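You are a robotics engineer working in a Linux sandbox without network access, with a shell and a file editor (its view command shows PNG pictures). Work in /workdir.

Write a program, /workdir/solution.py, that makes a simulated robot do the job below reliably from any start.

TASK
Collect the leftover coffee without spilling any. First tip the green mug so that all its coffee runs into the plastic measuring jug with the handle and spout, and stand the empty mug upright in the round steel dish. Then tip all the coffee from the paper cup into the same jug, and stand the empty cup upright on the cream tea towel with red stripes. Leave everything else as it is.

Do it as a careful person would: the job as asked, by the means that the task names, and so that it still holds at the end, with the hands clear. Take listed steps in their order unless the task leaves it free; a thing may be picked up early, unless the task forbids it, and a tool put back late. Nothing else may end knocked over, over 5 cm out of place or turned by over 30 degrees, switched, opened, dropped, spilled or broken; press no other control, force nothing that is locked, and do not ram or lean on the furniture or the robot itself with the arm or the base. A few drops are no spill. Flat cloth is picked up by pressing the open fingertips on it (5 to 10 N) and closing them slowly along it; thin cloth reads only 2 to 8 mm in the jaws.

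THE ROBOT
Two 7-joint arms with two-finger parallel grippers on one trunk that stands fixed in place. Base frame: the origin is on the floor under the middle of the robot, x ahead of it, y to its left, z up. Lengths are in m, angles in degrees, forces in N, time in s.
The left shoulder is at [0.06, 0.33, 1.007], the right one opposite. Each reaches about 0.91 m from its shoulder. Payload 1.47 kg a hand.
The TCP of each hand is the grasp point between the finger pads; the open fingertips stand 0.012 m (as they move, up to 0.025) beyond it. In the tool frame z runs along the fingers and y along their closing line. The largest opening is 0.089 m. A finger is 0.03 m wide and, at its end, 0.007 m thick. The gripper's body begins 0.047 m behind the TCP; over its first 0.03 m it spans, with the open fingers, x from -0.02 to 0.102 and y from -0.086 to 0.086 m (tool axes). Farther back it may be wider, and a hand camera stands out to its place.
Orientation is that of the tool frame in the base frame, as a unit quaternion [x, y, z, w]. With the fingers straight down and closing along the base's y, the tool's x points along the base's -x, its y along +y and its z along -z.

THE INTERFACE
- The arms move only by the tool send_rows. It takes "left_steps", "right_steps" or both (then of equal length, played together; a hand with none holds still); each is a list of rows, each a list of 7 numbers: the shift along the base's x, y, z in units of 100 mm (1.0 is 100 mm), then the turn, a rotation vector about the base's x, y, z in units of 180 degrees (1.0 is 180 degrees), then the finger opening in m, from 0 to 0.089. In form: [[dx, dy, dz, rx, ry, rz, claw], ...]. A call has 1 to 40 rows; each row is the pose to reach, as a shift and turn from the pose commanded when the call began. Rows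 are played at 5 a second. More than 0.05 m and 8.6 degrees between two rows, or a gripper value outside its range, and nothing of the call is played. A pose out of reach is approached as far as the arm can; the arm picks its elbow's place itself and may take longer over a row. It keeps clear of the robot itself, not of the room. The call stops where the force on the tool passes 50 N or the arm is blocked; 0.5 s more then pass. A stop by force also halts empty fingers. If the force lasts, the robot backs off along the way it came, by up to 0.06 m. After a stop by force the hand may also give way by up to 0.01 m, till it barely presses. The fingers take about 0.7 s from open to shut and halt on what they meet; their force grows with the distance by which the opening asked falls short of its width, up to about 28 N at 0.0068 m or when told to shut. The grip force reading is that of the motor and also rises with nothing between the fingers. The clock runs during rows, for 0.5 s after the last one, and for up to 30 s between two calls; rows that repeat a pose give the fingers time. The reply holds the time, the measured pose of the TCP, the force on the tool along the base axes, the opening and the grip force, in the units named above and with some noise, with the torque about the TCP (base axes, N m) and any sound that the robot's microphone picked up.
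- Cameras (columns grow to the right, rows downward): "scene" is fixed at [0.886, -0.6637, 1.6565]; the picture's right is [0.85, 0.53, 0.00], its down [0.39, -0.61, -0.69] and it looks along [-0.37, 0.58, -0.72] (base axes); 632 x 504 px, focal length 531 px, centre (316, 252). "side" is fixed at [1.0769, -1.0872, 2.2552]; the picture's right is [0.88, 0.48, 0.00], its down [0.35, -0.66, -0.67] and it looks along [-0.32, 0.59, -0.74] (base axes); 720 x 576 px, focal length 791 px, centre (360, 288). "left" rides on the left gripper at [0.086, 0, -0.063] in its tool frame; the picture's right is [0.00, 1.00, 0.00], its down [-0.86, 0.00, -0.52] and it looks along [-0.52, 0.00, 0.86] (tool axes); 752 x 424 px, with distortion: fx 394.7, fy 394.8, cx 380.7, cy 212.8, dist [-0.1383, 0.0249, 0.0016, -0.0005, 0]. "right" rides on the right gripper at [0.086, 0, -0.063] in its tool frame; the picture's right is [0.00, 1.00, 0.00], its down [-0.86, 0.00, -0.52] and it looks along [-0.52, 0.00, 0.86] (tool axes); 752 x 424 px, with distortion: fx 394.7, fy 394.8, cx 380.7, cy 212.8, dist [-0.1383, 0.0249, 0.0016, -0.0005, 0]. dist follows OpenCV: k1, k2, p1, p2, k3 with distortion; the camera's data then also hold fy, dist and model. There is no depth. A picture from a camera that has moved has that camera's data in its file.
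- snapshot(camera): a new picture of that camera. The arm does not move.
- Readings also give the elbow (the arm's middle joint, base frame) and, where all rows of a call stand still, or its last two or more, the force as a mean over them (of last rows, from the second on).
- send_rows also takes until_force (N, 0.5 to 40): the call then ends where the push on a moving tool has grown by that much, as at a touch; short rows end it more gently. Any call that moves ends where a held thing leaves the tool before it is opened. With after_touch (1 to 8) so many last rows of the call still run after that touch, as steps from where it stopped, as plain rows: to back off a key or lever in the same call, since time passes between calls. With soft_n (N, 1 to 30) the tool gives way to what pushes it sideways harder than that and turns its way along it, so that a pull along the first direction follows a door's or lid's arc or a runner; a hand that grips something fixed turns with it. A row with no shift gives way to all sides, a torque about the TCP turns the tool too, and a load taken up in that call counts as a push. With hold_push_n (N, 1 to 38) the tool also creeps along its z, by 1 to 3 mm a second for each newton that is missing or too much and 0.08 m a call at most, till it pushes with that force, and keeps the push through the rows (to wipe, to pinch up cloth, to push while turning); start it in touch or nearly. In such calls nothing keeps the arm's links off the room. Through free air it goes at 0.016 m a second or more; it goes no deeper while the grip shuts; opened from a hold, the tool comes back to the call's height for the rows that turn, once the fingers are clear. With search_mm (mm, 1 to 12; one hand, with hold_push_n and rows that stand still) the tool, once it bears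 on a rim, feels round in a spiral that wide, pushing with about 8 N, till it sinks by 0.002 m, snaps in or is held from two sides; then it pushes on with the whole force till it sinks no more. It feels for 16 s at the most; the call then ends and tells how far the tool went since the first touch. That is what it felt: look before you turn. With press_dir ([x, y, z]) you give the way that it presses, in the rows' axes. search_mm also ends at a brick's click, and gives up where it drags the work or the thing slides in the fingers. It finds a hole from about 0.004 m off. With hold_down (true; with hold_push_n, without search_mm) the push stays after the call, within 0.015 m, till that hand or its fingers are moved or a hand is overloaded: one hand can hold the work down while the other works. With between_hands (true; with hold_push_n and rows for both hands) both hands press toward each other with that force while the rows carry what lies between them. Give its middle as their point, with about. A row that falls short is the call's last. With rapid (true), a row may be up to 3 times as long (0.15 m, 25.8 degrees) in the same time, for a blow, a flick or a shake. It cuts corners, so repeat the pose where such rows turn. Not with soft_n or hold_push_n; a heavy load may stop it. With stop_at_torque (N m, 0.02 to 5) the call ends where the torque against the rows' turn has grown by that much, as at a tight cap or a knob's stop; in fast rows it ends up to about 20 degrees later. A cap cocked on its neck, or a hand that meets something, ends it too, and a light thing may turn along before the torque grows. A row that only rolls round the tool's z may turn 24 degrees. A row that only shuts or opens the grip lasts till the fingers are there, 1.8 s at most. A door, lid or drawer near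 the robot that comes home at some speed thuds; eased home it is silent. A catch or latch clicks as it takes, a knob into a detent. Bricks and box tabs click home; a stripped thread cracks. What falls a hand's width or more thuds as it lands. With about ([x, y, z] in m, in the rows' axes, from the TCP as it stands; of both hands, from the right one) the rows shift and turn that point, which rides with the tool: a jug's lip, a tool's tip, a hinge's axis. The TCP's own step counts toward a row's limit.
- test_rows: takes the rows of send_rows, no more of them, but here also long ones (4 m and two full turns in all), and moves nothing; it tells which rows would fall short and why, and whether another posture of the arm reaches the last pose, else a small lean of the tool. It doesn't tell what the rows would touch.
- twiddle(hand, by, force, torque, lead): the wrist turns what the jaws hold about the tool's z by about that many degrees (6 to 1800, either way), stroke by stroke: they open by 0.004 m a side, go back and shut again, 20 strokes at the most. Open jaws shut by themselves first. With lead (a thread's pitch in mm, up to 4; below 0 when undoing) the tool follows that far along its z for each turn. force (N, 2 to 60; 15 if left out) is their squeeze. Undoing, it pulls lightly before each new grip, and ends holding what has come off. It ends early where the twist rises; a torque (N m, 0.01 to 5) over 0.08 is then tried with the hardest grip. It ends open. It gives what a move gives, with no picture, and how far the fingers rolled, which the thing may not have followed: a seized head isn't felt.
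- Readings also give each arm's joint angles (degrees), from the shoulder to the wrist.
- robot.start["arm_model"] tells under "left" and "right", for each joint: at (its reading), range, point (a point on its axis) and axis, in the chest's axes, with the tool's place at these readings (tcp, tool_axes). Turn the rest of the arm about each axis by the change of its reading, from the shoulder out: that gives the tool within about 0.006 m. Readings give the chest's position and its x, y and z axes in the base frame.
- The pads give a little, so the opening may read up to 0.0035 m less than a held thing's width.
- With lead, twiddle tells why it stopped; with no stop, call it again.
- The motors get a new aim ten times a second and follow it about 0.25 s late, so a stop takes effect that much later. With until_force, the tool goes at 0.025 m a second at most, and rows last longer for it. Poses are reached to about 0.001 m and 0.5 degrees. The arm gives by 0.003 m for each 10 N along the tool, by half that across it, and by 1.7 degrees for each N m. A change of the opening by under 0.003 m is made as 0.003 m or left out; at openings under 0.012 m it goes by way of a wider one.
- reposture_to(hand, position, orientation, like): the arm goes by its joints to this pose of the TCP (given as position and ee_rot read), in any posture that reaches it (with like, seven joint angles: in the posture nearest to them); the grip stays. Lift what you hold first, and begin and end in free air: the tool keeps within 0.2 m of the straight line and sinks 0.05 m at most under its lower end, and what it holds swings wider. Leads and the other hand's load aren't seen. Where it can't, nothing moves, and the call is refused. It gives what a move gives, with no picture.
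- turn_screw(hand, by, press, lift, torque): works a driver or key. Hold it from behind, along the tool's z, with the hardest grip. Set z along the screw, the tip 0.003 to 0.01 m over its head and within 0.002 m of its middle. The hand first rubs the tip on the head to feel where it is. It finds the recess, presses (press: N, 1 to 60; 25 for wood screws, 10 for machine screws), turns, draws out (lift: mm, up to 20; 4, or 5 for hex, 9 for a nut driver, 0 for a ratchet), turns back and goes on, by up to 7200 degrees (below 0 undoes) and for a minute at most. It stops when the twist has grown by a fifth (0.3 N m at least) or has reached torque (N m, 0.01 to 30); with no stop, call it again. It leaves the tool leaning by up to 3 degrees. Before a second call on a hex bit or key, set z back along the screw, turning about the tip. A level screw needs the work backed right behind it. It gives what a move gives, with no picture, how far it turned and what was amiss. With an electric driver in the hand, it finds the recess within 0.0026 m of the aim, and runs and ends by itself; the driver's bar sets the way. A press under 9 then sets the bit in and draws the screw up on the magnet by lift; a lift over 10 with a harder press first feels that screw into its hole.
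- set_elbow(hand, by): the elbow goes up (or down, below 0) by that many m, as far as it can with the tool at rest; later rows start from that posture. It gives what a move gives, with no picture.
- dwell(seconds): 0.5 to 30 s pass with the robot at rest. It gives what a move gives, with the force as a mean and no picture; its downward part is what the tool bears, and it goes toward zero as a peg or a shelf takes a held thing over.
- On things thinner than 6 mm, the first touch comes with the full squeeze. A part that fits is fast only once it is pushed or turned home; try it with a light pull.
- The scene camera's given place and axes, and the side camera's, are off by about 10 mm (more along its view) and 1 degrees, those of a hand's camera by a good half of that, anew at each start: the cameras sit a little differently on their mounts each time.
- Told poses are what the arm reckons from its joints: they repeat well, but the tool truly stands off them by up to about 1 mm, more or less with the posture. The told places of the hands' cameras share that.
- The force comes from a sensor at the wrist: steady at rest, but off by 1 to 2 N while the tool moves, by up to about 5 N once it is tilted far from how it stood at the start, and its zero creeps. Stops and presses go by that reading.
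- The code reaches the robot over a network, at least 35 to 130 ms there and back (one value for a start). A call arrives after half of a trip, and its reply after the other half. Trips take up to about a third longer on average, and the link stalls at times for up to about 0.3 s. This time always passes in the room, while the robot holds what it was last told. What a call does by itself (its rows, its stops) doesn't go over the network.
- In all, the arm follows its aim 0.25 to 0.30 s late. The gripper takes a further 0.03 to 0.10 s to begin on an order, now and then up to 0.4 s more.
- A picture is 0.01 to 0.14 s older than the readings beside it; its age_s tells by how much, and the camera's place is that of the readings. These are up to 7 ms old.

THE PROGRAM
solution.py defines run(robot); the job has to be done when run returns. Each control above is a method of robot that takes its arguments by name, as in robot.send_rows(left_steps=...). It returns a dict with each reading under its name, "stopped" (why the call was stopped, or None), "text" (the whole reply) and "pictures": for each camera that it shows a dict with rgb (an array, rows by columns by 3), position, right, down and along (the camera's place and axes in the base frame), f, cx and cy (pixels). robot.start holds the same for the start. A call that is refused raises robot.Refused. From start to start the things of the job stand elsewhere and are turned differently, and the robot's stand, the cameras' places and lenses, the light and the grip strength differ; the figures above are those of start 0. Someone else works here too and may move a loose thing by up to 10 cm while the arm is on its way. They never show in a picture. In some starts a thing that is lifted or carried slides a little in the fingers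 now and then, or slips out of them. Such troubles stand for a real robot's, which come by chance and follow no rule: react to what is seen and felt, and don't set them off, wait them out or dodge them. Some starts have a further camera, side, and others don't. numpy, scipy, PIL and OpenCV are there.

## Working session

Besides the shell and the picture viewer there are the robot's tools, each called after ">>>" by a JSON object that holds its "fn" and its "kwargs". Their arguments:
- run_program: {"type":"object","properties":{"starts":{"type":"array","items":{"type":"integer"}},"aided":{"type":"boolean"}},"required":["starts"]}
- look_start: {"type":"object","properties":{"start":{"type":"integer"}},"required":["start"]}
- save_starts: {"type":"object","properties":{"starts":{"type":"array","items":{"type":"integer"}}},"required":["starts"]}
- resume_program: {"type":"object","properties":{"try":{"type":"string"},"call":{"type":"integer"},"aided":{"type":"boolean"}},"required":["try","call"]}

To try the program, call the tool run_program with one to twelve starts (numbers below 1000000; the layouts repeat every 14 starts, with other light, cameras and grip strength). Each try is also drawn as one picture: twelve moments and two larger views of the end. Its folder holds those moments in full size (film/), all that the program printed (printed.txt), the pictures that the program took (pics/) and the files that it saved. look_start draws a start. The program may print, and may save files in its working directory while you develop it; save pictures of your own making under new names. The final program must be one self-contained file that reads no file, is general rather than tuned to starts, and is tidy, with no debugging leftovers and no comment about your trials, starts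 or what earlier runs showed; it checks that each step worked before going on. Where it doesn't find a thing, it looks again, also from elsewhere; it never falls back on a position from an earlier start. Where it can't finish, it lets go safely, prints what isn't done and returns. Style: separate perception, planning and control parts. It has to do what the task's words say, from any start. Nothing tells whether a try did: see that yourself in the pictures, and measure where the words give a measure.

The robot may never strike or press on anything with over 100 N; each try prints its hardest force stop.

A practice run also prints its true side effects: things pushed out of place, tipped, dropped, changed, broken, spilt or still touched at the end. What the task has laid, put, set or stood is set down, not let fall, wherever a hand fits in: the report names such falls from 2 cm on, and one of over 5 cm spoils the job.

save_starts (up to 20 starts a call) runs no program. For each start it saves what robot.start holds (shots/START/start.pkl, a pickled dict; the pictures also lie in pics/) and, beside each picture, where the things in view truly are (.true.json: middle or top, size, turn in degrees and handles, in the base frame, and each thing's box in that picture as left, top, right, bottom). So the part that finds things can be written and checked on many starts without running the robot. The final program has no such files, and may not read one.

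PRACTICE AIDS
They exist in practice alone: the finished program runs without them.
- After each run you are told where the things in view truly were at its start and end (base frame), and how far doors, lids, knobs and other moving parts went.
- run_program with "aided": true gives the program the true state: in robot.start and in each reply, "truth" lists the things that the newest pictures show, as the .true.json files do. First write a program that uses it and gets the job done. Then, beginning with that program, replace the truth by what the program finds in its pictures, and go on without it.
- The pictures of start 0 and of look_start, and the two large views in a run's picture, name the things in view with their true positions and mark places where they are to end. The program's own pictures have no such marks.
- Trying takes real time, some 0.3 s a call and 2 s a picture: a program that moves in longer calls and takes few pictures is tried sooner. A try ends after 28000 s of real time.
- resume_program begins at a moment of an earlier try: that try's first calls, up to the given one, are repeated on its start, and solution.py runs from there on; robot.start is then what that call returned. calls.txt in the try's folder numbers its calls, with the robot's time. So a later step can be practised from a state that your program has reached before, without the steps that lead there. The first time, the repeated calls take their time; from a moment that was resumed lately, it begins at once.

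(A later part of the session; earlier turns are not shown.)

```bash
cd /workdir && ./mk.sh final && wc -l solution.py && cmp solution.py good_v2.py && echo same && ls runs | tail -20 && cat mk.sh
```

```text
1497 solution.py
1497 solution.py
same
014_start504126
014_start688889
014_start912340
015_start2011
015_start3023
015_start3024
015_start48211
015_start70001
015_start70002
015_start70003
016_start70000
016_start70004
016_start70005
016_start70006
016_start70007
016_start70008
016_start70010
017_start70008
018_start70008
019_start70008
#!/bin/bash
cd /workdir
P="src/0_head.py src/1_see.py src/2_plan.py src/3_control.py src/4_job.py"
case $1 in
 dev) cat $P src/dev.py > solution.py;;
 faults) cat $P src/dev.py src/faults.py src/scen.py > solution.py;;
 final) cat $P | grep -v '^ *LOG' > solution.py;;
esac
python3 -m py_compile solution.py && wc -l solution.py
```

```bash
cd /workdir && sed -n 1,520p solution.py
```

```text
"""Collect leftover coffee: empty the green mug and then the paper cup into the measuring jug,
and stand the mug in the steel dish and the cup on the striped tea towel.

Parts: shapes and geometry, perception, planning, control, the job.
Lengths are in metres, angles in radians, poses are 4 x 4 matrices in the base frame.
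"""
from dataclasses import dataclass, field, replace
from functools import cached_property

import cv2
import numpy as np
from scipy.optimize import least_squares
from scipy.spatial.distance import cdist
from scipy.spatial.transform import Rotation


# ======================================================================================
# Shapes and geometry
# ======================================================================================

DEG = np.pi / 180
UP = np.array([0.0, 0.0, 1.0])
RING = np.array([(np.cos(a), np.sin(a), 0) for a in np.arange(12) * 30 * DEG])
SIDES = ("left", "right")


class Trouble(Exception):
    """A step cannot be done."""


@dataclass(frozen=True, eq=False)
class Shape:
    """An open round vessel. Its frame lies in the middle of its rim, with z along its axis."""
    name: str
    rim: float              # outer radius at the rim
    foot: float             # outer radius at the foot
    height: float
    floor: float            # height of the inner floor
    handle: tuple = ()      # middle line of the handle: (distance from the axis, depth under the rim)
    spout: float = 0.0      # how far the spout, opposite the handle, stands out
    bands: tuple = ()       # depths at which the wall changes its colour
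    dark_floor: float = 0.0     # radius of the inner floor, if it stands out from the wall

    def radius(self, depth):
        return self.rim + (self.foot - self.rim) * np.clip(depth / self.height, 0, 1)

    def hull(self):
        """Points on the rim and the foot."""
        return np.vstack([self.rim * RING, self.foot * RING - self.height * UP])


MUG = Shape("green mug", 0.039, 0.037, 0.095, 0.007, dark_floor=0.035,
            handle=((0.048, 0.017), (0.058, 0.017), (0.068, 0.025), (0.072, 0.040), (0.068, 0.057),
                    (0.058, 0.070), (0.048, 0.076)))
CUP = Shape("paper cup", 0.045, 0.0305, 0.112, 0.007, bands=(0.021, 0.046, 0.065, 0.088))
JUG = Shape("measuring jug", 0.060, 0.0495, 0.145, 0.003, spout=0.012,
            handle=((0.068, 0.012), (0.078, 0.012), (0.088, 0.015), (0.094, 0.028), (0.095, 0.048),
                    (0.096, 0.068), (0.096, 0.088)))
DISH = Shape("steel dish", 0.075, 0.058, 0.042, 0.014)

TOWEL_HALF = np.array([0.21, 0.22, 0.0])        # half the stripes' length, and half their distance
TOWEL_HEM = 0.02
TOWEL_THICKNESS = 0.002


@dataclass
class Thing:
    """A vessel that stands upright."""
    shape: Shape
    rim: np.ndarray         # middle of the rim
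    yaw: float = 0.0        # direction of the handle
    fit: float = 0.0        # how well it was seen there, up to about 1


@dataclass
class Load:
    """A vessel in a hand."""
    shape: Shape
    hold: np.ndarray        # pose of the tool in the vessel's frame
    handle: float           # direction of the handle in the vessel's frame

    def pose(self, tool):
        return tool @ np.linalg.inv(self.hold)

    def points(self):
        """Points that span the vessel, in its own frame."""
        handle = [(out + 0.006) * heading(self.handle) - depth * UP for out, depth in self.shape.handle]
        return np.vstack([self.shape.hull(), *handle])


@dataclass
class Towel:
    """The part of the tea towel that lies between its stripes, which run along its x."""
    pose: np.ndarray

    def inset(self, points):
        """How far points lie inside its border."""
        return (TOWEL_HALF - np.abs((points - place_of(self.pose)) @ self.pose[:3, :3]))[..., :2].min(-1)


@dataclass
class World:
    """What is known of the bench."""
    table: float
    things: dict = field(default_factory=dict)
    towel: Towel = None
    clutter: np.ndarray = None      # height to keep above, for each cell of the bench map

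    def stand(self, shape, places):
        """Where the rim of a vessel is that stands at these places (x, y): on the bench, or in the dish."""
        rims = np.c_[places, np.full(len(places), self.table + shape.height)]
        if shape is not DISH and DISH in self.things:
            rims[:, 2] += DISH.floor * (length(places - self.things[DISH].rim[:2]) < DISH.rim - shape.foot)
        return rims

    def clutter_at(self, points):
        if self.clutter is None:
            return 0.0
        cells = np.clip((points[..., :2] - BENCH_CORNER) // MAP_CELL, 0, np.subtract(self.clutter.shape, 1)).astype(int)
        return self.clutter[cells[..., 0], cells[..., 1]]


BENCH_CORNER = np.array([0.2, -0.9])    # the part of the base's x-y plane that is mapped
BENCH_SIZE = np.array([1.0, 1.8])
MAP_CELL = 0.01


def heading(angle):
    angle = np.asarray(angle, float)
    return np.stack([np.cos(angle), np.sin(angle), np.zeros_like(angle)], -1)


def bearing(vector):
    return np.arctan2(vector[..., 1], vector[..., 0])


def wrap(angle):
    return (angle + np.pi) % (2 * np.pi) - np.pi


def length(vector):
    return np.linalg.norm(vector, axis=-1)


def turn(rotvec):
    rotvec = np.asarray(rotvec, float)
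    return Rotation.from_rotvec(rotvec.reshape(-1, 3)).as_matrix().reshape(rotvec.shape[:-1] + (3, 3))


def turn_between(start, end):
    """Rotation vector, in base axes, from one pose to another."""
    change = end[..., :3, :3] @ np.swapaxes(start[..., :3, :3], -1, -2)
    return Rotation.from_matrix(change.reshape(-1, 3, 3)).as_rotvec().reshape(change.shape[:-1])


def frame(position, rotation=np.eye(3)):
    position = np.asarray(position, float)
    pose = np.zeros(np.broadcast_shapes(position.shape[:-1], rotation.shape[:-2]) + (4, 4))
    pose[..., :3, :3], pose[..., :3, 3], pose[..., 3, 3] = rotation, position, 1
    return pose


def upright(position, yaw):
    return frame(position, turn(np.asarray(yaw, float)[..., None] * UP))


def place_of(pose):
    return pose[..., :3, 3]


def apply(pose, points):
    """Points (n, 3) given in the frame of each pose, in the base frame."""
    return points @ np.swapaxes(pose[..., :3, :3], -1, -2) + pose[..., None, :3, 3]


def glide(start, end, shares):
    """Poses at the given shares of the straight way from start to end."""
    shift, spin = place_of(end) - place_of(start), turn_between(start, end)
    shares = np.asarray(shares)[:, None]
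    return frame(place_of(start)[..., None, :] + shares * shift[..., None, :],
                 turn(shares * spin[..., None, :]) @ start[..., None, :3, :3])


def lattice(*reaches):
    """All whole-numbered points within the reaches."""
    return np.stack(np.meshgrid(*(np.arange(-n, n + 1) for n in reaches), indexing="ij"), -1).reshape(-1, len(reaches))


def in_parts(function, items, size):
    """Apply a function to a long array part by part, which spares memory."""
    return np.concatenate([function(part) for part in np.array_split(items, len(items) // size + 1)])


def even(steps):
    return np.arange(1, steps + 1) / steps


def eased(steps):
    return (1 - np.cos(np.pi * even(steps))) / 2


def at_height(points, z):
    return np.asarray(points) * [1, 1, 0] + z * UP


# ======================================================================================
# Perception
# ======================================================================================

FLAT_CELL = 0.0015          # resolution of pictures laid flat on the bench for matching
SEARCH_STEP = 0.005
FARTHEST = 1.0              # vessels are sought up to this x, which is as far as the arms reach
LEAST_FIT = 0.42            # confirms a vessel at its last place
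CLEAR_FIT = 0.50            # finds it at a new place
GOOD_FIT = 0.62             # is trusted more than any earlier sighting
SAME_PLACE = 0.015
FAR = 9.0                   # the depth of a pixel that nothing covers
MOUNT_ERROR = np.array([0.015] * 3 + [1.4 * DEG] * 3)      # how far a camera may sit off its told pose


def bench_grid(cell, z):
    """The middle of each cell of the bench map, at a height."""
    x, y = (corner + cell * (np.arange(round(size / cell)) + 0.5) for corner, size in zip(BENCH_CORNER, BENCH_SIZE))
    return np.dstack([*np.meshgrid(x, y, indexing="ij"), np.full((len(x), len(y)), z)])


def mount_change(correction):
    return frame(correction[..., :3], turn(correction[..., 3:]))


class Camera:
    """What is learnt of one camera: how it truly sits on its mount, and the colour it gives the bench."""

    def __init__(self, name):
        self.name, self.correction, self.wood = name, np.zeros(6), None


class View:
    """One picture, with its camera's geometry and what of the robot stands in the way."""

    def __init__(self, camera, picture, arms):
        self.camera, self.rgb = camera, np.ascontiguousarray(picture["rgb"][..., :3])
        axes = np.array([picture["right"], picture["down"], picture["along"]]).T
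        self.told = frame(picture["position"], Rotation.from_matrix(axes).as_matrix())
        self.focal = np.array([picture["f"], picture.get("fy", picture["f"])])
        self.centre = np.array([picture["cx"], picture["cy"]], float)
        self.distortion = np.array(picture.get("dist", np.zeros(5)), float)
        self.robot = np.vstack([arm.spheres() for arm in arms])
        self.loads = {arm.load.shape: arm.load.pose(arm.tool) for arm in arms if arm.load}
        self.pose = self.told @ mount_change(camera.correction)
        self.edge_maps = {}

    def project(self, points):
        """Pixels and depths of points."""
        local = (points - place_of(self.pose)) @ self.pose[:3, :3]
        x, y = (local[..., k] / np.maximum(local[..., 2], 1e-3) for k in (0, 1))
        k1, k2, p1, p2, k3 = self.distortion
        if self.distortion.any():
            r2 = np.minimum(x * x + y * y, 2.5)
            gain = 1 + r2 * (k1 + r2 * (k2 + r2 * k3)) + 2 * np.clip(p1 * y + p2 * x, -0.1, 0.1)
            x, y = x * gain + p2 * r2, y * gain + p1 * r2
        return np.stack([x, y], -1) * self.focal + self.centre, local[..., 2]

    def rays(self, pixels):
        """Lines of sight in the camera's own axes."""
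        matrix = np.array([[self.focal[0], 0, self.centre[0]], [0, self.focal[1], self.centre[1]], [0, 0, 1]])
        flat = cv2.undistortPointsIter(pixels.reshape(-1, 1, 2), matrix, self.distortion, None, None, (3, 30, 1e-9))
        return np.c_[flat.reshape(-1, 2), np.ones(len(flat))]

    @staticmethod
    def sample(image, pixels, level=0):
        """Values of an image, which may be a pyramid level, at pixels (n, m, 2); zero outside."""
        pixels = np.clip(pixels / 2 ** level, -9, 9999).astype(np.float32)
        return in_parts(lambda part: cv2.remap(image, part, None, cv2.INTER_LINEAR), pixels, 30000)

    def edges(self, level):
        """Edge direction as a doubled angle, with length near 1 on clear edges and 0 on plain ground."""
        if level not in self.edge_maps:
            image = np.log(self.rgb.astype(np.float32) + 25)
            for _ in range(level):
                image = cv2.pyrDown(image)
            image = cv2.GaussianBlur(image, (0, 0), 0.7)
            image += 1.5 * (image - image.mean(2, keepdims=True))       # colour tells more than shade
            gx, gy = (cv2.Sobel(image, cv2.CV_32F, *axis, scale=1 / 8) for axis in ((1, 0), (0, 1)))
            xx, yy, xy = (gx * gx).mean(2), (gy * gy).mean(2), (gx * gy).mean(2)
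            self.edge_maps[level] = np.dstack([xx - yy, 2 * xy]) / (xx + yy + 0.03 ** 2)[..., None]
        return self.edge_maps[level]

    def tints(self):
        """Red over green, green over blue, and brightness, as logarithms."""
        red, green, blue = cv2.split(np.log(cv2.GaussianBlur(self.rgb, (0, 0), 1).astype(np.float32) + 8))
        return np.dstack([red - green, green - blue, green])

    @cached_property
    def colours(self):
        """Masks of the colours that matter, judged against the bench's wood."""
        red, yellow, light = cv2.split(self.tints() - self.camera.wood)
        plain = np.abs(red - yellow) < 0.2
        masks = {"green": (red < -0.3) & (yellow > 0.1),
                 "red": (red - yellow > 0.14) & (red < 0.6) & (light > -0.9),
                 "grey": plain & (red + yellow < -0.12),
                 "pale": plain & (red + yellow < -0.12) & (light > -0.7),
                 "wood": plain & (red + yellow >= -0.12) & (red + yellow < 0.5) & (light > -0.7)}
        return {name: mask * np.uint8(255) for name, mask in masks.items()}

    def cover(self, bodies):
        """For each pixel, the depth of the nearest of the convex bodies, each given by points."""
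        nearest = np.full(self.rgb.shape[:2], FAR, np.float32)
        for pixels, depth in sorted(map(self.project, bodies), key=lambda body: -body[1].mean()):
            if depth.min() > 0.015:
                cv2.fillConvexPoly(nearest, cv2.convexHull(np.round(pixels).astype(np.int32)), float(depth.mean()))
        return nearest

    def blockers(self, things=(), but=None):
        """For each pixel, the depth beyond which the robot, its loads or the things hide the rest."""
        vessels = {thing.shape: frame(thing.rim) for thing in things} | self.loads
        return self.cover([ball[:3] + ball[3] * RING @ self.pose[:3, :3].T for ball in self.robot]
                          + [apply(pose, shape.hull()) for shape, pose in vessels.items() if shape is not but])

    def shows(self, pixels, depth, blockers):
        return (depth > 0.02) & (depth < self.sample(blockers, pixels))

    def colour_at(self, points, colour, blockers):
        """Whether points (n, m, 3) are seen to have the colour, and whether they are seen at all."""
        pixels, depth = self.project(points)
        shown = self.shows(pixels, depth, blockers)
        return np.array([self.sample(self.colours[colour], pixels) / 255 * shown, shown])


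class Eyes:
    """Takes pictures, and keeps what is learnt of the cameras."""

    def __init__(self, robot):
        self.robot = robot
        self.cameras = {name: Camera(name) for name in robot.start["pictures"]}

    def first_look(self, arms):
        return [View(self.cameras[name], picture, arms) for name, picture in self.robot.start["pictures"].items()]

    def look(self, arms):
        return [View(camera, self.robot.snapshot(camera=name)["pictures"][name], arms)
                for name, camera in self.cameras.items()]


# ---- correcting the cameras' poses by the grain of the bench

def landmarks(view, table):
    """Distinct spots of the bench: their places, lines of sight and descriptors."""
    grey, blockers = cv2.cvtColor(view.rgb, cv2.COLOR_RGB2GRAY), view.blockers()
    places, descriptors = [], []
    for strip in np.array_split(bench_grid(FLAT_CELL, table), 4, axis=1):
        pixels, depth = view.project(strip)
        clear = cv2.erode(view.shows(pixels, depth, blockers).astype(np.uint8), np.ones((11, 11)))
        spots, found = cv2.SIFT_create(1000, contrastThreshold=0.012).detectAndCompute(view.sample(grey, pixels), clear)
        places += [strip[0, 0] + FLAT_CELL * np.array([spot.pt[1], spot.pt[0], 0]) for spot in spots]
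        descriptors += list(found) if spots else []
    if len(places) < 20:
        return None
    places, descriptors = np.array(places), np.array(descriptors)
    return places[:, :2], view.rays(view.project(places)[0]), descriptors / length(descriptors)[:, None]


def common_spots(marks, other_marks, reach):
    """Lines of sight from two views to the same spots, which all lie in one plane; or None."""
    (places, rays, descriptors), (other_places, other_rays, other_descriptors) = marks, other_marks

    def partners(own):
        unlike = 1 - descriptors[own] @ other_descriptors.T + (cdist(places[own], other_places) > reach)
        best, second = np.partition(unlike, 1, axis=1)[:, :2].T
        return np.c_[own, unlike.argmin(1)][best < 0.6 * np.minimum(second, 0.4)]

    own, partner = in_parts(partners, np.arange(len(places)), 200).T
    if len(own) < 20:
        return None
    agree = cv2.findHomography(1000 * places[own], 1000 * other_places[partner], cv2.RANSAC, 1.5)[1]
    if agree is None or agree.sum() < 18:
        return None
    keep = np.flatnonzero(agree)[::max(1, agree.sum() // 50)]
    return rays[own[keep]], other_rays[partner[keep]]


def calibrate(views, table, reach):
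    """Correct the cameras so that all views agree on the bench top; returns its height.

    The table height is a first guess, and reach is how far a spot may seem to lie off with it.
    """
    cameras = list(dict.fromkeys(view.camera for view in views))
    marks = [landmarks(view, table) for view in views]
    pairs = [(i, j, spots) for i in range(len(views)) for j in range(i)
             if marks[i] and marks[j] and length(place_of(views[i].told - views[j].told)) > 0.01
             and (spots := common_spots(marks[i], marks[j], reach))]
    if not pairs:
        raise Trouble("cannot see the bench")
    seen_in = np.concatenate([np.tile([i, j], (len(spots[0]), 1)) for i, j, spots in pairs])
    rays = np.concatenate([np.stack(spots, 1) for _, _, spots in pairs])
    told, owner = np.array([view.told for view in views]), [cameras.index(view.camera) for view in views]

    def misfit(unknowns, tolerance):
        corrections = unknowns[1:].reshape(-1, 6)
        poses = (told @ mount_change(corrections)[owner])[seen_in]
        sight = (poses[..., :3, :3] @ rays[..., None])[..., 0]
        sight *= ((unknowns[0] - poses[..., 2, 3]) / sight[..., 2])[..., None]
        hits = place_of(poses) + sight
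        angles = (hits[:, 0, :2] - hits[:, 1, :2]) / length(sight).mean(1, keepdims=True) / tolerance
        return np.r_[(angles / np.sqrt(1 + length(angles)[:, None])).ravel(), (corrections / MOUNT_ERROR).ravel()]

    unknowns = np.r_[table, np.ravel([camera.correction for camera in cameras])]
    for tolerance in (0.02, 0.001):
        unknowns = least_squares(misfit, unknowns, x_scale=0.01, max_nfev=40, args=(tolerance,)).x
    for camera, correction in zip(cameras, unknowns[1:].reshape(-1, 6)):
        camera.correction = correction
    for view in views:
        view.pose = view.told @ mount_change(view.camera.correction)
    return unknowns[0]


def learn_wood(views, table):
    """Note the colour that each camera gives the bench, which is mostly bare."""
    for view in views:
        pixels, depth = view.project(bench_grid(MAP_CELL, table))
        view.camera.wood = np.median(view.sample(view.tints(), pixels)[view.shows(pixels, depth, view.blockers())], 0)


# ---- finding vessels by their outlines

def outline(shape, poses, eye):
    """The edges that a vessel shows to an eye, as lines (poses, lines, points, 3) in the base frame."""
    local = ((eye - place_of(poses))[:, None] @ poses[:, :3, :3])[:, 0]
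    cone = shape.rim + (shape.rim - shape.foot) * local[:, 2] / shape.height
    half = np.arccos(np.clip(cone / np.maximum(length(local[:, :2]), 1e-6), -1, 1))[:, None, None]
    run, level = np.linspace(0, 1, 9), np.zeros(9)
    walls = np.array([(level + sign, run * shape.height) for sign in (-1, 1)]
                     + [(sign * run, level + shape.height) for sign in (-1, 1)]
                     + [(2 * run - 1, level + depth) for depth in shape.bands])
    angles = np.concatenate([half * walls[:, 0], 0 * half + (np.arange(4)[:, None] + run) * np.pi / 2], 1)
    depths = np.concatenate([walls[:, 1] * (np.abs(np.cos(half)) < 1), np.zeros((len(poses), 4, 9))], 1)
    points = shape.radius(depths)[..., None] * heading(bearing(local)[:, None, None] + angles) - depths[..., None] * UP
    return apply(poses, points.reshape(len(poses), -1, 3)).reshape(points.shape)


def edge_support(view, lines, blockers, step):
    """For each set of lines: how well the picture's edges run along them, and how much of them is in view.

    The edges are taken as coarse as it suits a search in such steps.
    """
    pixels, depth = view.project(lines)
    stride = step * view.focal[0] / max(np.median(length(lines[:, 0, 0] - place_of(view.pose))), 0.05)
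    level = int(np.clip(np.ceil(np.log2(stride / 2.6)), 0, 4))
    run = np.diff(pixels, axis=2).reshape(len(lines), -1, 2)
    middle = ((pixels[:, :, 1:] + pixels[:, :, :-1]) / 2).reshape(run.shape)
    size = length(run) + 1e-6
    shown = view.shows(middle, depth[:, :, 1:].reshape(size.shape), blockers)
    edge = view.sample(view.edges(level), middle, level)
    along = (edge[..., 0] * (run[..., 1] ** 2 - run[..., 0] ** 2) - edge[..., 1] * 2 * run[..., 0] * run[..., 1]) / size
    return np.array([(along * shown).sum(1), (size * shown).sum(1)]) / size.sum(1)


def outline_score(shape, poses, sights, step):
    """How well the vessel fits the pictures at each pose, from about 0 by chance to 1."""
    def score(part):
        fit, shown = sum(edge_support(view, outline(shape, part, place_of(view.pose)), blockers, step)
                         for view, blockers in sights)
        return fit / (shown + 0.3)

    return in_parts(score, poses, 500)


def climb(score, start, steps):
    """Improve a guess on ever finer lattices; returns it with its score."""
    for step in steps:
        tries = start + step * lattice(*[2] * len(start))
        scores = score(tries, step)
        start = tries[scores.argmax()]
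    return start, scores.max()


def search(score, guesses, steps):
    """Improve the four best guesses that lie apart; returns the winner with its score."""
    scores, found = in_parts(lambda part: score(part, steps[0]), guesses, 5000), []
    for _ in range(4):
        start = guesses[scores.argmax()]
        scores = np.where(length(guesses - start) < 3.5 * steps[0], -1, scores)
        found.append(climb(score, start, steps[1:]))
    return max(found, key=lambda result: result[1])


def colour_share(shape, rims, sights):
    """How much of a vessel standing at each place would have its colour: a green wall, or a plain inside."""
    found = np.zeros((2, len(rims)))
    for view, blockers in sights:
        if shape is MUG:
            toward = place_of(view.pose) - rims
            wall = shape.rim * heading(bearing(toward)[:, None] + [-0.6, 0, 0.6]) - shape.height / 2 * UP
            sideways = length(toward[:, :2]) / length(toward)
            found += view.colour_at(rims[:, None] + wall, "green", blockers).sum(2) * sideways
        else:
            mouth = rims[:, None] + 0.5 * shape.rim * RING[::3]
            found += view.colour_at(mouth, "grey" if shape is CUP else "pale", blockers).sum(2)
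    return found[0] / (found[1] + 0.5)


def handle_direction(thing, sights):
    """Where the handle points: where its colour shows beside the body, or its edges. In doubt it has stayed."""
    colour, by_colour, by_edges = ("green", 1.0, 0.0) if thing.shape is MUG else ("pale", 0.15, 6.0)
    yaws = np.arange(-180, 180, 3) * DEG
    out, depth = np.transpose(thing.shape.handle)
    handles = thing.rim + out[:, None] * heading(yaws)[:, None] - depth[:, None] * UP
    flanks = np.stack([handles + aside * heading(yaws + np.pi / 2)[:, None] for aside in (-0.008, 0.008)], 1)
    score = 3.0 * np.exp(-(wrap(yaws - thing.yaw) / (8 * DEG)) ** 2) * (thing.fit > 0)
    for view, blockers in sights:
        body = view.cover([thing.rim + thing.shape.hull() * [1.15, 1.15, 1]])
        own, wood = (view.colour_at(handles, name, blockers * (body == FAR))[0].sum(1) for name in (colour, "wood"))
        fit, shown = edge_support(view, flanks, np.minimum(blockers, body), 0.002)
        score += by_colour * own - wood + by_edges * (fit - 0.2 * shown)
    return yaws[sum(np.roll(score, k) * (3 - abs(k)) for k in range(-2, 3)).argmax()]


def locate(shape, views, world, anywhere=False):
    """The vessel where it stands now, or None. It is sought near its last place, or else anywhere."""
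    last = world.things.get(shape)
```

```bash
cd /workdir && sed -n 520,1000p solution.py
```

```text
    last = world.things.get(shape)
    others = [thing for thing in world.things.values() if thing is not last]
    sights = [(view, view.blockers([thing for thing in others if thing.shape is not DISH], shape)) for view in views]

    def near_last(places, distance):
        return length(places - last.rim[:2]) < distance if last else False

    def score(places, step):
        return outline_score(shape, frame(world.stand(shape, places)), sights, step) + 0.06 * near_last(places, 0.008)

    if last and not anywhere:
        places = last.rim[:2] + SEARCH_STEP * lattice(26, 26)
    else:
        places = bench_grid(SEARCH_STEP, 0)[..., :2].reshape(-1, 2)
        places = places[places[:, 0] < FARTHEST]
    for other in others:
        if {shape, other.shape} != {MUG, DISH}:
            places = places[length(places - other.rim[:2]) > shape.foot + other.shape.foot]
    places = places[(colour_share(shape, world.stand(shape, places), sights) > 0.33) | near_last(places, SAME_PLACE)]
    if not len(places):
        return None
    place, fit = search(score, places, (SEARCH_STEP, 0.002, 0.0007))
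    if fit < (LEAST_FIT if near_last(place, SAME_PLACE) else CLEAR_FIT):
        return None
    if near_last(place, SAME_PLACE) and fit < min(last.fit, GOOD_FIT):
        return last
    thing = replace(last or Thing(shape, None), rim=world.stand(shape, place[None])[0])
    return replace(thing, fit=fit, yaw=handle_direction(thing, sights) if shape.handle else 0.0)


def locate_in_hand(load, tool, width, views, world, floor_view=None):
    """The load as it lies in the fingers now, or None. It can slide on the pads and turn between them.

    The floor view looks into the vessel when it is empty; the floor's place under the rim tells how it leans.
    """
    shape = load.shape
    sights = [(view, view.blockers(world.things.values(), shape)) for view in views]
    floor = shape.dark_floor * heading(np.linspace(0, 2 * np.pi, 25)) - (shape.height - shape.floor) * UP

    def holds(slips):
        """Slips are shifts along the vessel's axes and a turn about the closing line, as an arc."""
        return frame(place_of(load.hold) + slips[..., :3], turn(slips[..., 3:] / 0.05 * [0, 1, 0]) @ load.hold[:3, :3])

    def score(slips, step):
        poses = tool @ np.linalg.inv(holds(slips))
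        unsqueezed = 2 * shape.radius(-load.hold[2, 3] - slips[:, 2] - 0.01)
        poses[:, :3, 1] *= np.minimum(width / unsqueezed, 1)[:, None]
        fit = outline_score(shape, poses, sights, step)
        if floor_view and shape.dark_floor:
            lines, fingers = apply(poses, floor)[:, None], floor_view.blockers(but=shape)
            fit *= 0.5 + 0.6 * edge_support(floor_view, lines, fingers, step)[0]
        return fit - 3 * length(slips)

    for step, least_fit in ((0.003, LEAST_FIT), (0.006, 0.28)):
        slip, fit = search(score, step * lattice(6, 0, 8, 6), (step, step / 2.5, 0.0005))
        if fit > least_fit:
            return replace(load, hold=holds(slip))
    return None


def is_running(load, tool, lip, view):
    """Whether the hand's own camera sees coffee on the inner wall at the lip, as a dark streak."""
    depths = np.linspace(0.008, 0.028, 9)[:, None]
    around = lip * np.array([0.0, 1.0])[:, None, None] + np.linspace(-8, 8, 3)[:, None] * DEG
    wall = 0.85 * load.shape.radius(depths) * heading(around) - depths * UP
    pixels, _ = view.project(apply(load.pose(tool), wall.reshape(2, -1, 3)))
    clean, wet = np.median(view.sample(view.tints(), pixels), 1)
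    return wet[2] < clean[2] - 0.8


# ---- the towel and the rest of the bench

def locate_towel(views, world):
    """The towel, by its two bands of red stripes, or None."""
    cell = MAP_CELL / 4
    grid = bench_grid(cell, world.table)
    red, seen = sum(view.colour_at(grid, "red", view.blockers(world.things.values())) for view in views)
    evidence = cv2.GaussianBlur(((red - 0.2 * seen) / (seen + 0.1)).astype(np.float32), (0, 0), 3)
    bands = TOWEL_HALF * [(along, across, 0) for across in (-1, 1) for along in np.linspace(-1, 1, 22)]

    def pose(guess):
        """A guess is x, y and the direction of the stripes, as an arc."""
        return upright(at_height(guess, world.table + TOWEL_THICKNESS), guess[..., 2] / 0.2)

    def score(guesses, _=None):
        cells = (apply(pose(guesses), bands)[..., :2] - BENCH_CORNER) / cell - 0.5
        redness = View.sample(evidence, cells[..., ::-1]).reshape(len(guesses), 2, -1).mean(2)
        return redness.mean(1) + redness.min(1)

    guesses = [*(BENCH_CORNER + BENCH_SIZE / 2), 0] + 0.02 * lattice(20, 35, 16)
    best, fit = search(score, guesses, (0.02, 0.01, 0.005, 0.002))
    if fit < 0.45:
        return None
    if world.towel:
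        last = [*world.towel.pose[:2, 3], 0.2 * bearing(world.towel.pose[:3, 0])]
        if score(np.array([last])) > 0.85 * fit:
            return world.towel
    return Towel(pose(best))


def map_clutter(views, world):
    """For each cell of the bench, the height above which some camera sees past to bare wood or the towel."""
    ground = bench_grid(MAP_CELL, world.table)
    levels = np.arange(0, 0.2, 0.015)
    free = np.zeros((len(levels), *ground.shape[:2]), bool)
    for view in views:
        eye, blockers = place_of(view.pose), view.blockers(world.things.values())
        for k, level in enumerate(levels):
            behind = eye + (ground + level * UP - eye) / (1 - level / (eye[2] - world.table))
            wood, shown = view.colour_at(behind, "wood", blockers)
            free[k] |= np.maximum(wood, shown * (world.towel.inset(behind) > -TOWEL_HEM)) > 0.5
    heights = np.where(free.any(0), levels[free.argmax(0)], levels[-1]).astype(np.float32)
    for thing in world.things.values():
        heights[length((ground - thing.rim)[..., :2]) < thing.shape.rim + 0.04] = 0
    return cv2.dilate(cv2.medianBlur(heights, 3), np.ones((5, 5)))


# ======================================================================================
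# Planning
# ======================================================================================

@dataclass(frozen=True)
class Grip:
    """How a vessel is taken from the side, with the hand's camera on top."""
    pitch: float            # of the fingers, under the level
    depth: float            # of the TCP under the rim
    short: float            # of the TCP before the axis
    standoff: float         # the last, straight part of the approach
    slant: float            # between approach and pouring direction; keeps the lower finger high
    squeeze: float          # by how much the fingers are asked to close past its wall
    soft: bool              # it gives way before a touch can be felt

    def hold(self):
        return frame([-self.short, 0, -self.depth], pitched(self.pitch))


GRIPS = {MUG: Grip(45 * DEG, 0.022, 0.003, 0.07, 50 * DEG, 0.017, False),
         CUP: Grip(15 * DEG, 0.050, 0.007, 0.08, 70 * DEG, 0.009, True)}

FREE_HEIGHT = 0.26          # of the TCP over the table, where a hand may change its posture
CARRY_GAP = 0.03            # between a carried vessel and the jug's rim
POUR_GAP = 0.015            # between the jug's rim and whatever is lowest while pouring
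LIP_BEFORE = 0.010          # the lip stays this far before the jug's axis, as the stream runs forward
FULL_TILT = 110 * DEG
TOWEL_MARGIN = 0.09         # between the cup's axis and the towel's edges and stripes
IMPOSSIBLE = 1000.0

CAMERA_IN_TOOL = frame([0.086, 0, -0.063], np.array([[0, -0.856, -0.517], [1, 0, 0], [0, -0.517, 0.856]]))

# The hand as spheres: x, y, z in the tool frame, and radius.
HAND = np.array(
    [(0, 0, -0.066, 0.020), (0, 0, -0.105, 0.034), (0, 0, -0.135, 0.040), (0, 0, -0.162, 0.052),
     (0, 0, -0.205, 0.044), (0, 0, -0.250, 0.046), (0.092, 0, -0.074, 0.022), (0.062, 0, -0.105, 0.012),
     (-0.042, 0, -0.092, 0.022), (-0.042, 0, -0.112, 0.022)]
    + [(x, sign * y, z, r) for sign in (1, -1) for x, y, z, r in
       [(0, 0.032, -0.066, 0.020), (0, 0.025, -0.100, 0.030), (0, 0.072, -0.070, 0.016),
        (0, 0.056, -0.042, 0.017), (0.008, 0.049, -0.018, 0.009), (-0.008, 0.049, -0.018, 0.009),
        (0.008, 0.047, 0.005, 0.008), (-0.008, 0.047, 0.005, 0.008)]])

# The arm as spheres: from joint, to joint, share of the way, joint whose axis gives a sideways
# offset, that offset, and radius. The first UPPER_ARM of them lie before the forearm.
LINKS = ((1, 3, 0.0, 1, 0.0, 0.065), (1, 3, 0.0, 1, 0.06, 0.06), (1, 3, 0.35, 1, 0.02, 0.06),
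         (1, 3, 0.65, 1, 0.0, 0.055), (1, 3, 1.0, 3, 0.05, 0.06), (1, 3, 1.0, 3, -0.05, 0.06),
         (3, 5, 0.3, 3, 0.0, 0.07), (3, 5, 0.55, 5, -0.01, 0.055), (3, 5, 0.78, 5, -0.06, 0.04),
         (3, 5, 1.0, 5, -0.075, 0.042), (3, 5, 1.0, 5, -0.01, 0.05))
UPPER_ARM = 4

# The robot's stand as spheres in the chest's axes: the two columns and the mast.
STAND = np.array([(0.06, y, z, 0.06) for y in (0.33, -0.33) for z in (-0.22, -0.14, -0.07)]
                 + [(-0.107, 0, z, 0.045) for z in np.arange(-0.22, 0.7, 0.07)])


def pitched(pitch):
    """Tool axes for fingers that point along x and down by the pitch, with the camera on top."""
    sin, cos = np.sin(pitch), np.cos(pitch)
    return np.array([[sin, 0, cos], [0, -1, 0], [cos, 0, -sin]])


def backed_off(tool, distance):
    return tool @ frame([0, 0, -distance])


def raised_to(tool, z):
    return frame(at_height(place_of(tool), z), tool[..., :3, :3])


def opening_for(load):
    return 2 * load.shape.radius(-load.hold[2, 3]) - GRIPS[load.shape].squeeze


def hand_bottom(tool):
    return (apply(tool, HAND[:, :3])[..., 2] - HAND[:, 3]).min(-1)


def standing(load, spot, yaw):
    """Pose of the vessel with its foot on the spot, leaving room for its handle and for the hand under it."""
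    aside = 0.005 * bool(load.shape.handle) * heading(yaw + load.handle)
    return upright(spot - aside + max(load.shape.height, 0.008 - hand_bottom(load.hold)) * UP, yaw)


def carry_path(start, end, shoulder, shares):
    """Poses of an upright vessel between two poses; it turns the way that does not wind up the wrist."""
    yaws = [bearing(pose[..., :3, 0]) for pose in (start, end)]
    out = [bearing(place_of(pose) - shoulder) for pose in (start, end)]
    spin = wrap(out[1] - out[0]) + wrap(yaws[1] - out[1]) - wrap(yaws[0] - out[0])
    shift = place_of(end) - place_of(start)
    return upright(place_of(start)[..., None, :] + shares[:, None] * shift[..., None, :],
                   yaws[0][..., None] + shares * spin[..., None])


def pour_path(load, jug, direction, slant, tilts):
    """Poses of a vessel that tips toward the direction, with its lip over the jug's middle.

    At each tilt it is as low as it can be with the vessel and the hand above the jug's rim.
    """
    lip = load.shape.rim * heading(slant)
    tipped = frame(np.zeros(3), turn(np.outer(tilts, heading(slant + np.pi / 2)))) @ frame(-lip)
    lowest = np.minimum(apply(tipped, load.points())[..., 2].min(-1), hand_bottom(tipped @ load.hold))
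    gap = np.interp(tilts, [0, 30 * DEG], [CARRY_GAP, POUR_GAP])
    aim = upright(jug.rim - LIP_BEFORE * heading(direction), direction - slant)
    return aim @ frame(np.outer(gap - lowest, UP)) @ tipped


def distance_to(thing, points):
    """Distance of points from a standing vessel, taken as solid."""
    shape, offset = thing.shape, points - thing.rim
    over = offset[..., 2]
    aside = length(offset[..., :2]) - shape.radius(-over)
    if shape.handle:
        way, reach = heading(thing.yaw)[:2], max(out for out, _ in shape.handle)
        along = np.clip(offset[..., :2] @ way, 0.01 - shape.rim - shape.spout, reach)
        aside = np.minimum(aside, length(offset[..., :2] - along[..., None] * way) - 0.01)
    return np.hypot(np.maximum(aside, 0), np.maximum(over, 0)) + np.minimum(np.maximum(aside, over), 0)


def crowding(margin, least, wanted):
    """Cost of a margin: nothing above the wanted one, prohibitive under the least."""
    return 4 * (np.maximum(wanted - margin, 0) / (wanted - least)) ** 2 + IMPOSSIBLE * (margin < least)


class Kinematics:
    """One arm's model. Every method works on a batch of postures."""

    def __init__(self, start, side):
        model = start["arm_model"][side]
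        chest = frame(start["chest position"], np.array(start["chest axes"]).T)
        self.reference = np.radians(model["at"])
        self.low, self.high = np.radians(model["range"]).T
        self.points = apply(chest, np.array(model["point"]))
        axes = np.array(model["axis"]) @ chest[:3, :3].T
        self.axes = axes / length(axes)[:, None]
        self.tool = chest @ frame(model["tcp"], Rotation.from_matrix(np.array(model["tool_axes"]).T).as_matrix())
        self.shoulder = self.points[0]
        self.stand = np.c_[apply(chest, STAND[:, :3]), STAND[:, 3]]

    def forward(self, joints):
        """The tool's pose, and a point on and the direction of each joint's axis."""
        turns = turn((joints - self.reference)[..., None] * self.axes)
        rotation, shift = np.eye(3), np.zeros((len(joints), 3))
        points, axes = np.zeros((2, len(joints), 7, 3))
        for k in range(7):
            points[:, k], axes[:, k] = rotation @ self.points[k] + shift, rotation @ self.axes[k]
            rotation = rotation @ turns[:, k]
            shift = points[:, k] - rotation @ self.points[k]
        return frame(shift, rotation) @ self.tool, points, axes

    def approach(self, joints, goal, rounds, relax=False):
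        """Reach the goal with the least joint motion, as the arm itself does; relax also lifts the elbow.

        Returns the joints, the remaining error and the distance from a singular posture.
        """
        for k in range(rounds):
            tool, points, axes = self.forward(joints)
            error = np.c_[place_of(goal) - place_of(tool), 0.3 * turn_between(tool, goal)]
            effect = np.concatenate([np.cross(axes, place_of(tool)[:, None] - points), 0.3 * axes], 2)
            square = effect.swapaxes(1, 2) @ effect
            wish = -joints * [0, 0, 0.3, 0, 0.03, 0, 0.03] * (relax and k < rounds - 8)
            rest = error[..., None] - effect.swapaxes(1, 2) @ wish[..., None]
            step = wish + (effect @ np.linalg.solve(square + 1e-5 * np.eye(6), rest))[..., 0]
            step /= np.maximum(1, np.abs(step).max(1, keepdims=True) / 0.35)
            joints = np.clip(joints + step, self.low, self.high)
        return joints, length(error), np.sqrt(np.abs(np.linalg.eigvalsh(square)[:, 0]))

    def postures(self, goals):
        """Elbow-up postures for the goals, with the wrist bent either way: goal numbers and joints."""
        wrists = [(j5, j6, j7) for j5 in (-1.3, 0, 1.3) for j6 in (-0.7, 1.2) for j7 in (-1.8, 0, 1.8)]
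        which = np.repeat(np.arange(len(goals)), len(wrists))
        seeds = np.tile([(0, 0.1, 0, 2.0, *wrist) for wrist in wrists], (len(goals), 1))
        seeds[:, 0] = bearing(place_of(backed_off(goals, 0.25)) - self.shoulder)[which] * self.axes[0, 2]
        joints, error, _ = self.approach(seeds, goals[which], 45, relax=True)
        good = np.flatnonzero((error < 1e-3) & (np.abs(joints[:, 2]) < 1.2))
        good = good[np.unique(np.c_[which[good], np.round(joints[good, 4:] / 0.5)], axis=0, return_index=True)[1]]
        return which[good], joints[good]

    def spheres(self, joints):
        """The arm and the hand as spheres (x, y, z, radius)."""
        tool, points, axes = self.forward(joints)
        links = [points[:, a] + share * (points[:, b] - points[:, a]) + offset * axes[:, axis]
                 for a, b, share, axis, offset, _ in LINKS]
        centres = np.concatenate([np.stack(links, 1), apply(tool, HAND[:, :3])], 1)
        radii = np.r_[[link[-1] for link in LINKS], HAND[:, 3]]
        return np.dstack([centres, np.broadcast_to(radii, centres.shape[:2])])


@dataclass
class Options:
    """Candidate plans: where each leaves the arm and the vessel, its cost, and its first decision."""
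    joints: np.ndarray
    vessel: np.ndarray
    handle: np.ndarray
    cost: np.ndarray
    choice: list

    def take(self, index):
        return Options(self.joints[index], self.vessel[index], self.handle[index], self.cost[index],
                       [self.choice[k] for k in index])

    def best(self, count, step):
        """The cheapest plans that leave the arm in clearly different postures."""
        cost, chosen = self.cost, []
        while len(chosen) < count and cost.min() < IMPOSSIBLE:
            chosen.append(cost.argmin())
            cost = np.where(length(self.joints - self.joints[chosen[-1]]) < 25 * DEG, IMPOSSIBLE, cost)
        if not chosen:
            raise Trouble(f"no clear way to {step}")
        return self.take(chosen)

    def branch(self, choices):
        """Every plan combined with every choice; also returns the number of the choice in each."""
        parent, which = np.divmod(np.arange(len(self.cost) * len(choices)), len(choices))
        options = self.take(parent)
        options.choice = [choices[k] if made is None else made for made, k in zip(options.choice, which)]
        return options, which


class Planner:
    """Chooses one arm's next move by simulating many ways of doing it and the steps that follow."""

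    def __init__(self, kinematics, joints, world, other_arm):
        self.kinematics, self.joints, self.world = kinematics, joints, world
        self.fixed = np.vstack([kinematics.stand, other_arm[other_arm[:, 3] > 0.015]])

    # ---- costs

    def clearance_cost(self, joints, touched=(), carried=None):
        """Cost of coming near anything but the touched shapes, for postures (plans, steps, 7)."""
        spheres = self.kinematics.spheres(joints.reshape(-1, 7)).reshape(*joints.shape[:2], -1, 4)
        upper, moving = spheres[:, :, :UPPER_ARM], spheres[:, :, UPPER_ARM:]
        over_table = moving[..., 2] - moving[..., 3] - self.world.table
        cost = crowding(over_table.min((1, 2)), 0.003, 0.03)
        cost += 200 * np.clip((self.world.clutter_at(moving[..., :3]) - over_table).max((1, 2)), 0, 0.06)
        big = moving[:, :, moving[0, 0, :, 3] > 0.015]
        gaps = [length(big[..., :3] - ball[:3]) - big[..., 3] - ball[3] for ball in self.fixed]
        cost += crowding(np.min(gaps, (0, 2, 3)), 0.015, 0.06)
        hand = big[:, :, len(LINKS) - UPPER_ARM:, None]
        own = length(hand[..., :3] - upper[:, :, None, :, :3]) - hand[..., 3] - upper[:, :, None, :, 3]
        cost += crowding(own.min((1, 2, 3)), 0.01, 0.04)
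        if carried is not None:
            moving = np.concatenate([moving, np.pad(carried, [(0, 0)] * 3 + [(0, 1)])], 2)
        for shape, thing in self.world.things.items():
            if shape not in touched:
                cost += crowding((distance_to(thing, moving[..., :3]) - moving[..., 3]).min((1, 2)), 0.005, 0.03)
        return cost

    def follow(self, joints, tools, touched=(), carried=None):
        """Let the arm follow tool paths (plans, steps, 4, 4): its last posture and the cost."""
        track, errors, freedom = [joints], [], []
        for step in range(tools.shape[1]):
            joints, error, free = self.kinematics.approach(joints, tools[:, step], 4)
            track.append(joints), errors.append(error), freedom.append(free)
        track = np.stack(track, 1)
        to_stop = np.minimum(track - self.kinematics.low, self.kinematics.high - track)[:, 1:].min((1, 2))
        cost = (IMPOSSIBLE * (np.max(errors, 0) > 0.002) + crowding(to_stop, 3 * DEG, 20 * DEG)
                + crowding(np.min(freedom, 0), 0.012, 0.06) + 0.1 * length(np.diff(track, axis=1)).sum(1)
                + (np.maximum(np.abs(track[:, 1:, 2]).max(1) - 30 * DEG, 0) / (40 * DEG)) ** 2
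                + (np.maximum(-track[:, 1:, 1].min(1) - 45 * DEG, 0) / (20 * DEG)) ** 2)

        def nearness(plans):
            return self.clearance_cost(track[plans, 1:], touched, None if carried is None else carried[plans])

        possible = np.flatnonzero(cost < IMPOSSIBLE)
        if len(possible):
            cost[possible] += in_parts(nearness, possible, 50)
        return joints, cost

    def follow_loaded(self, options, load, vessels, touched=()):
        """The same for paths of a held vessel."""
        turned = vessels @ upright(np.zeros(3), options.handle - load.handle)[:, None]
        return self.follow(options.joints, vessels @ load.hold, (load.shape, *touched), apply(turned, load.points()))

    def swing_cost(self, joints):
        """Cost of going straight by the joints from the present posture to the given ones."""
        track = self.joints + even(10)[:, None] * (joints - self.joints)[:, None]
        return self.clearance_cost(track) + 0.03 * length(joints - self.joints)

    # ---- stages; each adds one step of the job to the candidate plans

    def grasps(self, thing):
        grip, shape = GRIPS[thing.shape], thing.shape
        # The handle has to point toward the hand or away from it, clear of the fingers.
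        aside = np.array([*range(-48, 49, 12), *range(156, 205, 12)] if shape.handle else range(0, 360, 10)) * DEG
        vessels = upright(thing.rim, thing.yaw - aside)
        ready = backed_off(vessels @ grip.hold(), grip.standoff)
        hover = raised_to(ready, self.world.table + FREE_HEIGHT)
        which, joints = self.kinematics.postures(hover)
        if not len(which):
            raise Trouble(f"the {shape.name} is out of reach")
        vessels, ready, hover, aside = vessels[which], ready[which], hover[which], aside[which]
        options = Options(joints, raised_to(vessels, self.carry_height(shape)), aside, self.swing_cost(joints),
                          [(bearing(vessel[:3, 0]), posture) for vessel, posture in zip(vessels, joints)])
        down = np.concatenate([glide(hover, ready, even(4)), glide(ready, vessels @ grip.hold(), even(3))], 1)
        options.joints, cost = self.follow(joints, down, (shape,))
        options.cost += cost + bool(shape.handle) * np.sin(aside) ** 4
        options.joints, cost = self.follow(options.joints, glide(vessels, options.vessel, even(4)) @ grip.hold(),
                                           (shape,))
        options.cost += cost
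        return options.best(12, f"take the {shape.name}")

    def pours(self, options, load):
        slant = GRIPS[load.shape].slant
        choices = [(direction, side * slant) for direction in np.arange(0, 360, 15) * DEG for side in (1, -1)]
        tilts = np.linspace(0, FULL_TILT, 12)
        paths = np.array([pour_path(load, self.world.things[JUG], *choice, tilts) for choice in choices])
        options, which = options.branch(choices)
        paths, slants = paths[which], np.array(choices)[which, 1]
        carry = carry_path(options.vessel, paths[:, 0], self.kinematics.shoulder, even(12))
        options.joints, cost = self.follow_loaded(options, load, carry)
        options.cost += cost + self.follow_loaded(options, load, paths, (JUG,))[1]
        if load.shape.handle:       # a handle near the lip would catch drips
            options.cost += 6 * np.maximum(np.cos(options.handle - slants), 0) ** 2
        options.vessel = paths[:, 0]
        return options.best(6, f"pour from the {load.shape.name}")

    def set_downs(self, options, load, spots, support):
        choices = [(yaw, spot) for yaw in np.arange(0, 360, 15) * DEG for spot, _ in spots]
        options, which = options.branch(choices)
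        down = np.array([standing(load, spot, yaw) for yaw, spot in choices])[which]
        over = raised_to(down, self.carry_height(load.shape))
        carry = carry_path(options.vessel, over, self.kinematics.shoulder, even(12))
        options.joints, cost = self.follow_loaded(options, load, np.concatenate([carry, glide(over, down, even(4))], 1),
                                                  support)
        away = backed_off(down @ load.hold, GRIPS[load.shape].standoff)
        leave = np.concatenate([glide(down @ load.hold, away, even(2)),
                                glide(away, raised_to(away, self.world.table + FREE_HEIGHT), even(3))], 1)
        options.cost += cost + self.follow(options.joints, leave, (load.shape,))[1]
        options.cost += np.array([cost for _, cost in spots])[which % len(spots)]
        return options.best(1, f"set the {load.shape.name} down")

    def carry_height(self, shape):
        return self.world.table + JUG.height + CARRY_GAP + shape.height

    def destination(self, shape):
        """Spots where the vessel's foot is to stand, each with a cost, and the shapes it may touch there."""
        if shape is MUG:
            return [(at_height(self.world.things[DISH].rim, self.world.table + DISH.floor), 0.0)], (DISH,)
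        towel = self.world.towel.pose
        spots = apply(towel, lattice(2, 2, 0) / 2 * (TOWEL_HALF - TOWEL_MARGIN))
        spots = spots[np.argsort(length(spots - self.kinematics.shoulder))[:15]]
        return [(spot, 8 * length(spot - place_of(towel))) for spot in spots], ()

    def spare_spots(self, origin):
        """The same for putting a vessel back on the bare bench, where it came from or next to it."""
        spots = origin + 0.03 * lattice(1, 3, 0)
        return [(spot, 50 * length(spot - origin)) for spot in spots if not self.world.clutter_at(spot)], ()

    def raised(self, load, tool):
        """The pose of the held vessel once it is upright at the height at which it is carried."""
        pose = load.pose(tool)
        return upright(at_height(place_of(pose), self.carry_height(load.shape)), bearing(pose[:3, 0]))

    def holding(self, load, tool):
        """The present state as the only candidate, with the vessel raised to be carried."""
        vessel = self.raised(load, tool)
        joints = self.follow(self.joints[None], glide(tool, vessel @ load.hold, even(4))[None])[0]
        return Options(joints, vessel[None], np.array([load.handle]), np.zeros(1), [None])

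    # ---- decisions

    def choose_grasp(self, thing, full):
        """The direction to approach from, and the posture to begin in."""
        load = Load(thing.shape, GRIPS[thing.shape].hold(), 0.0)
```

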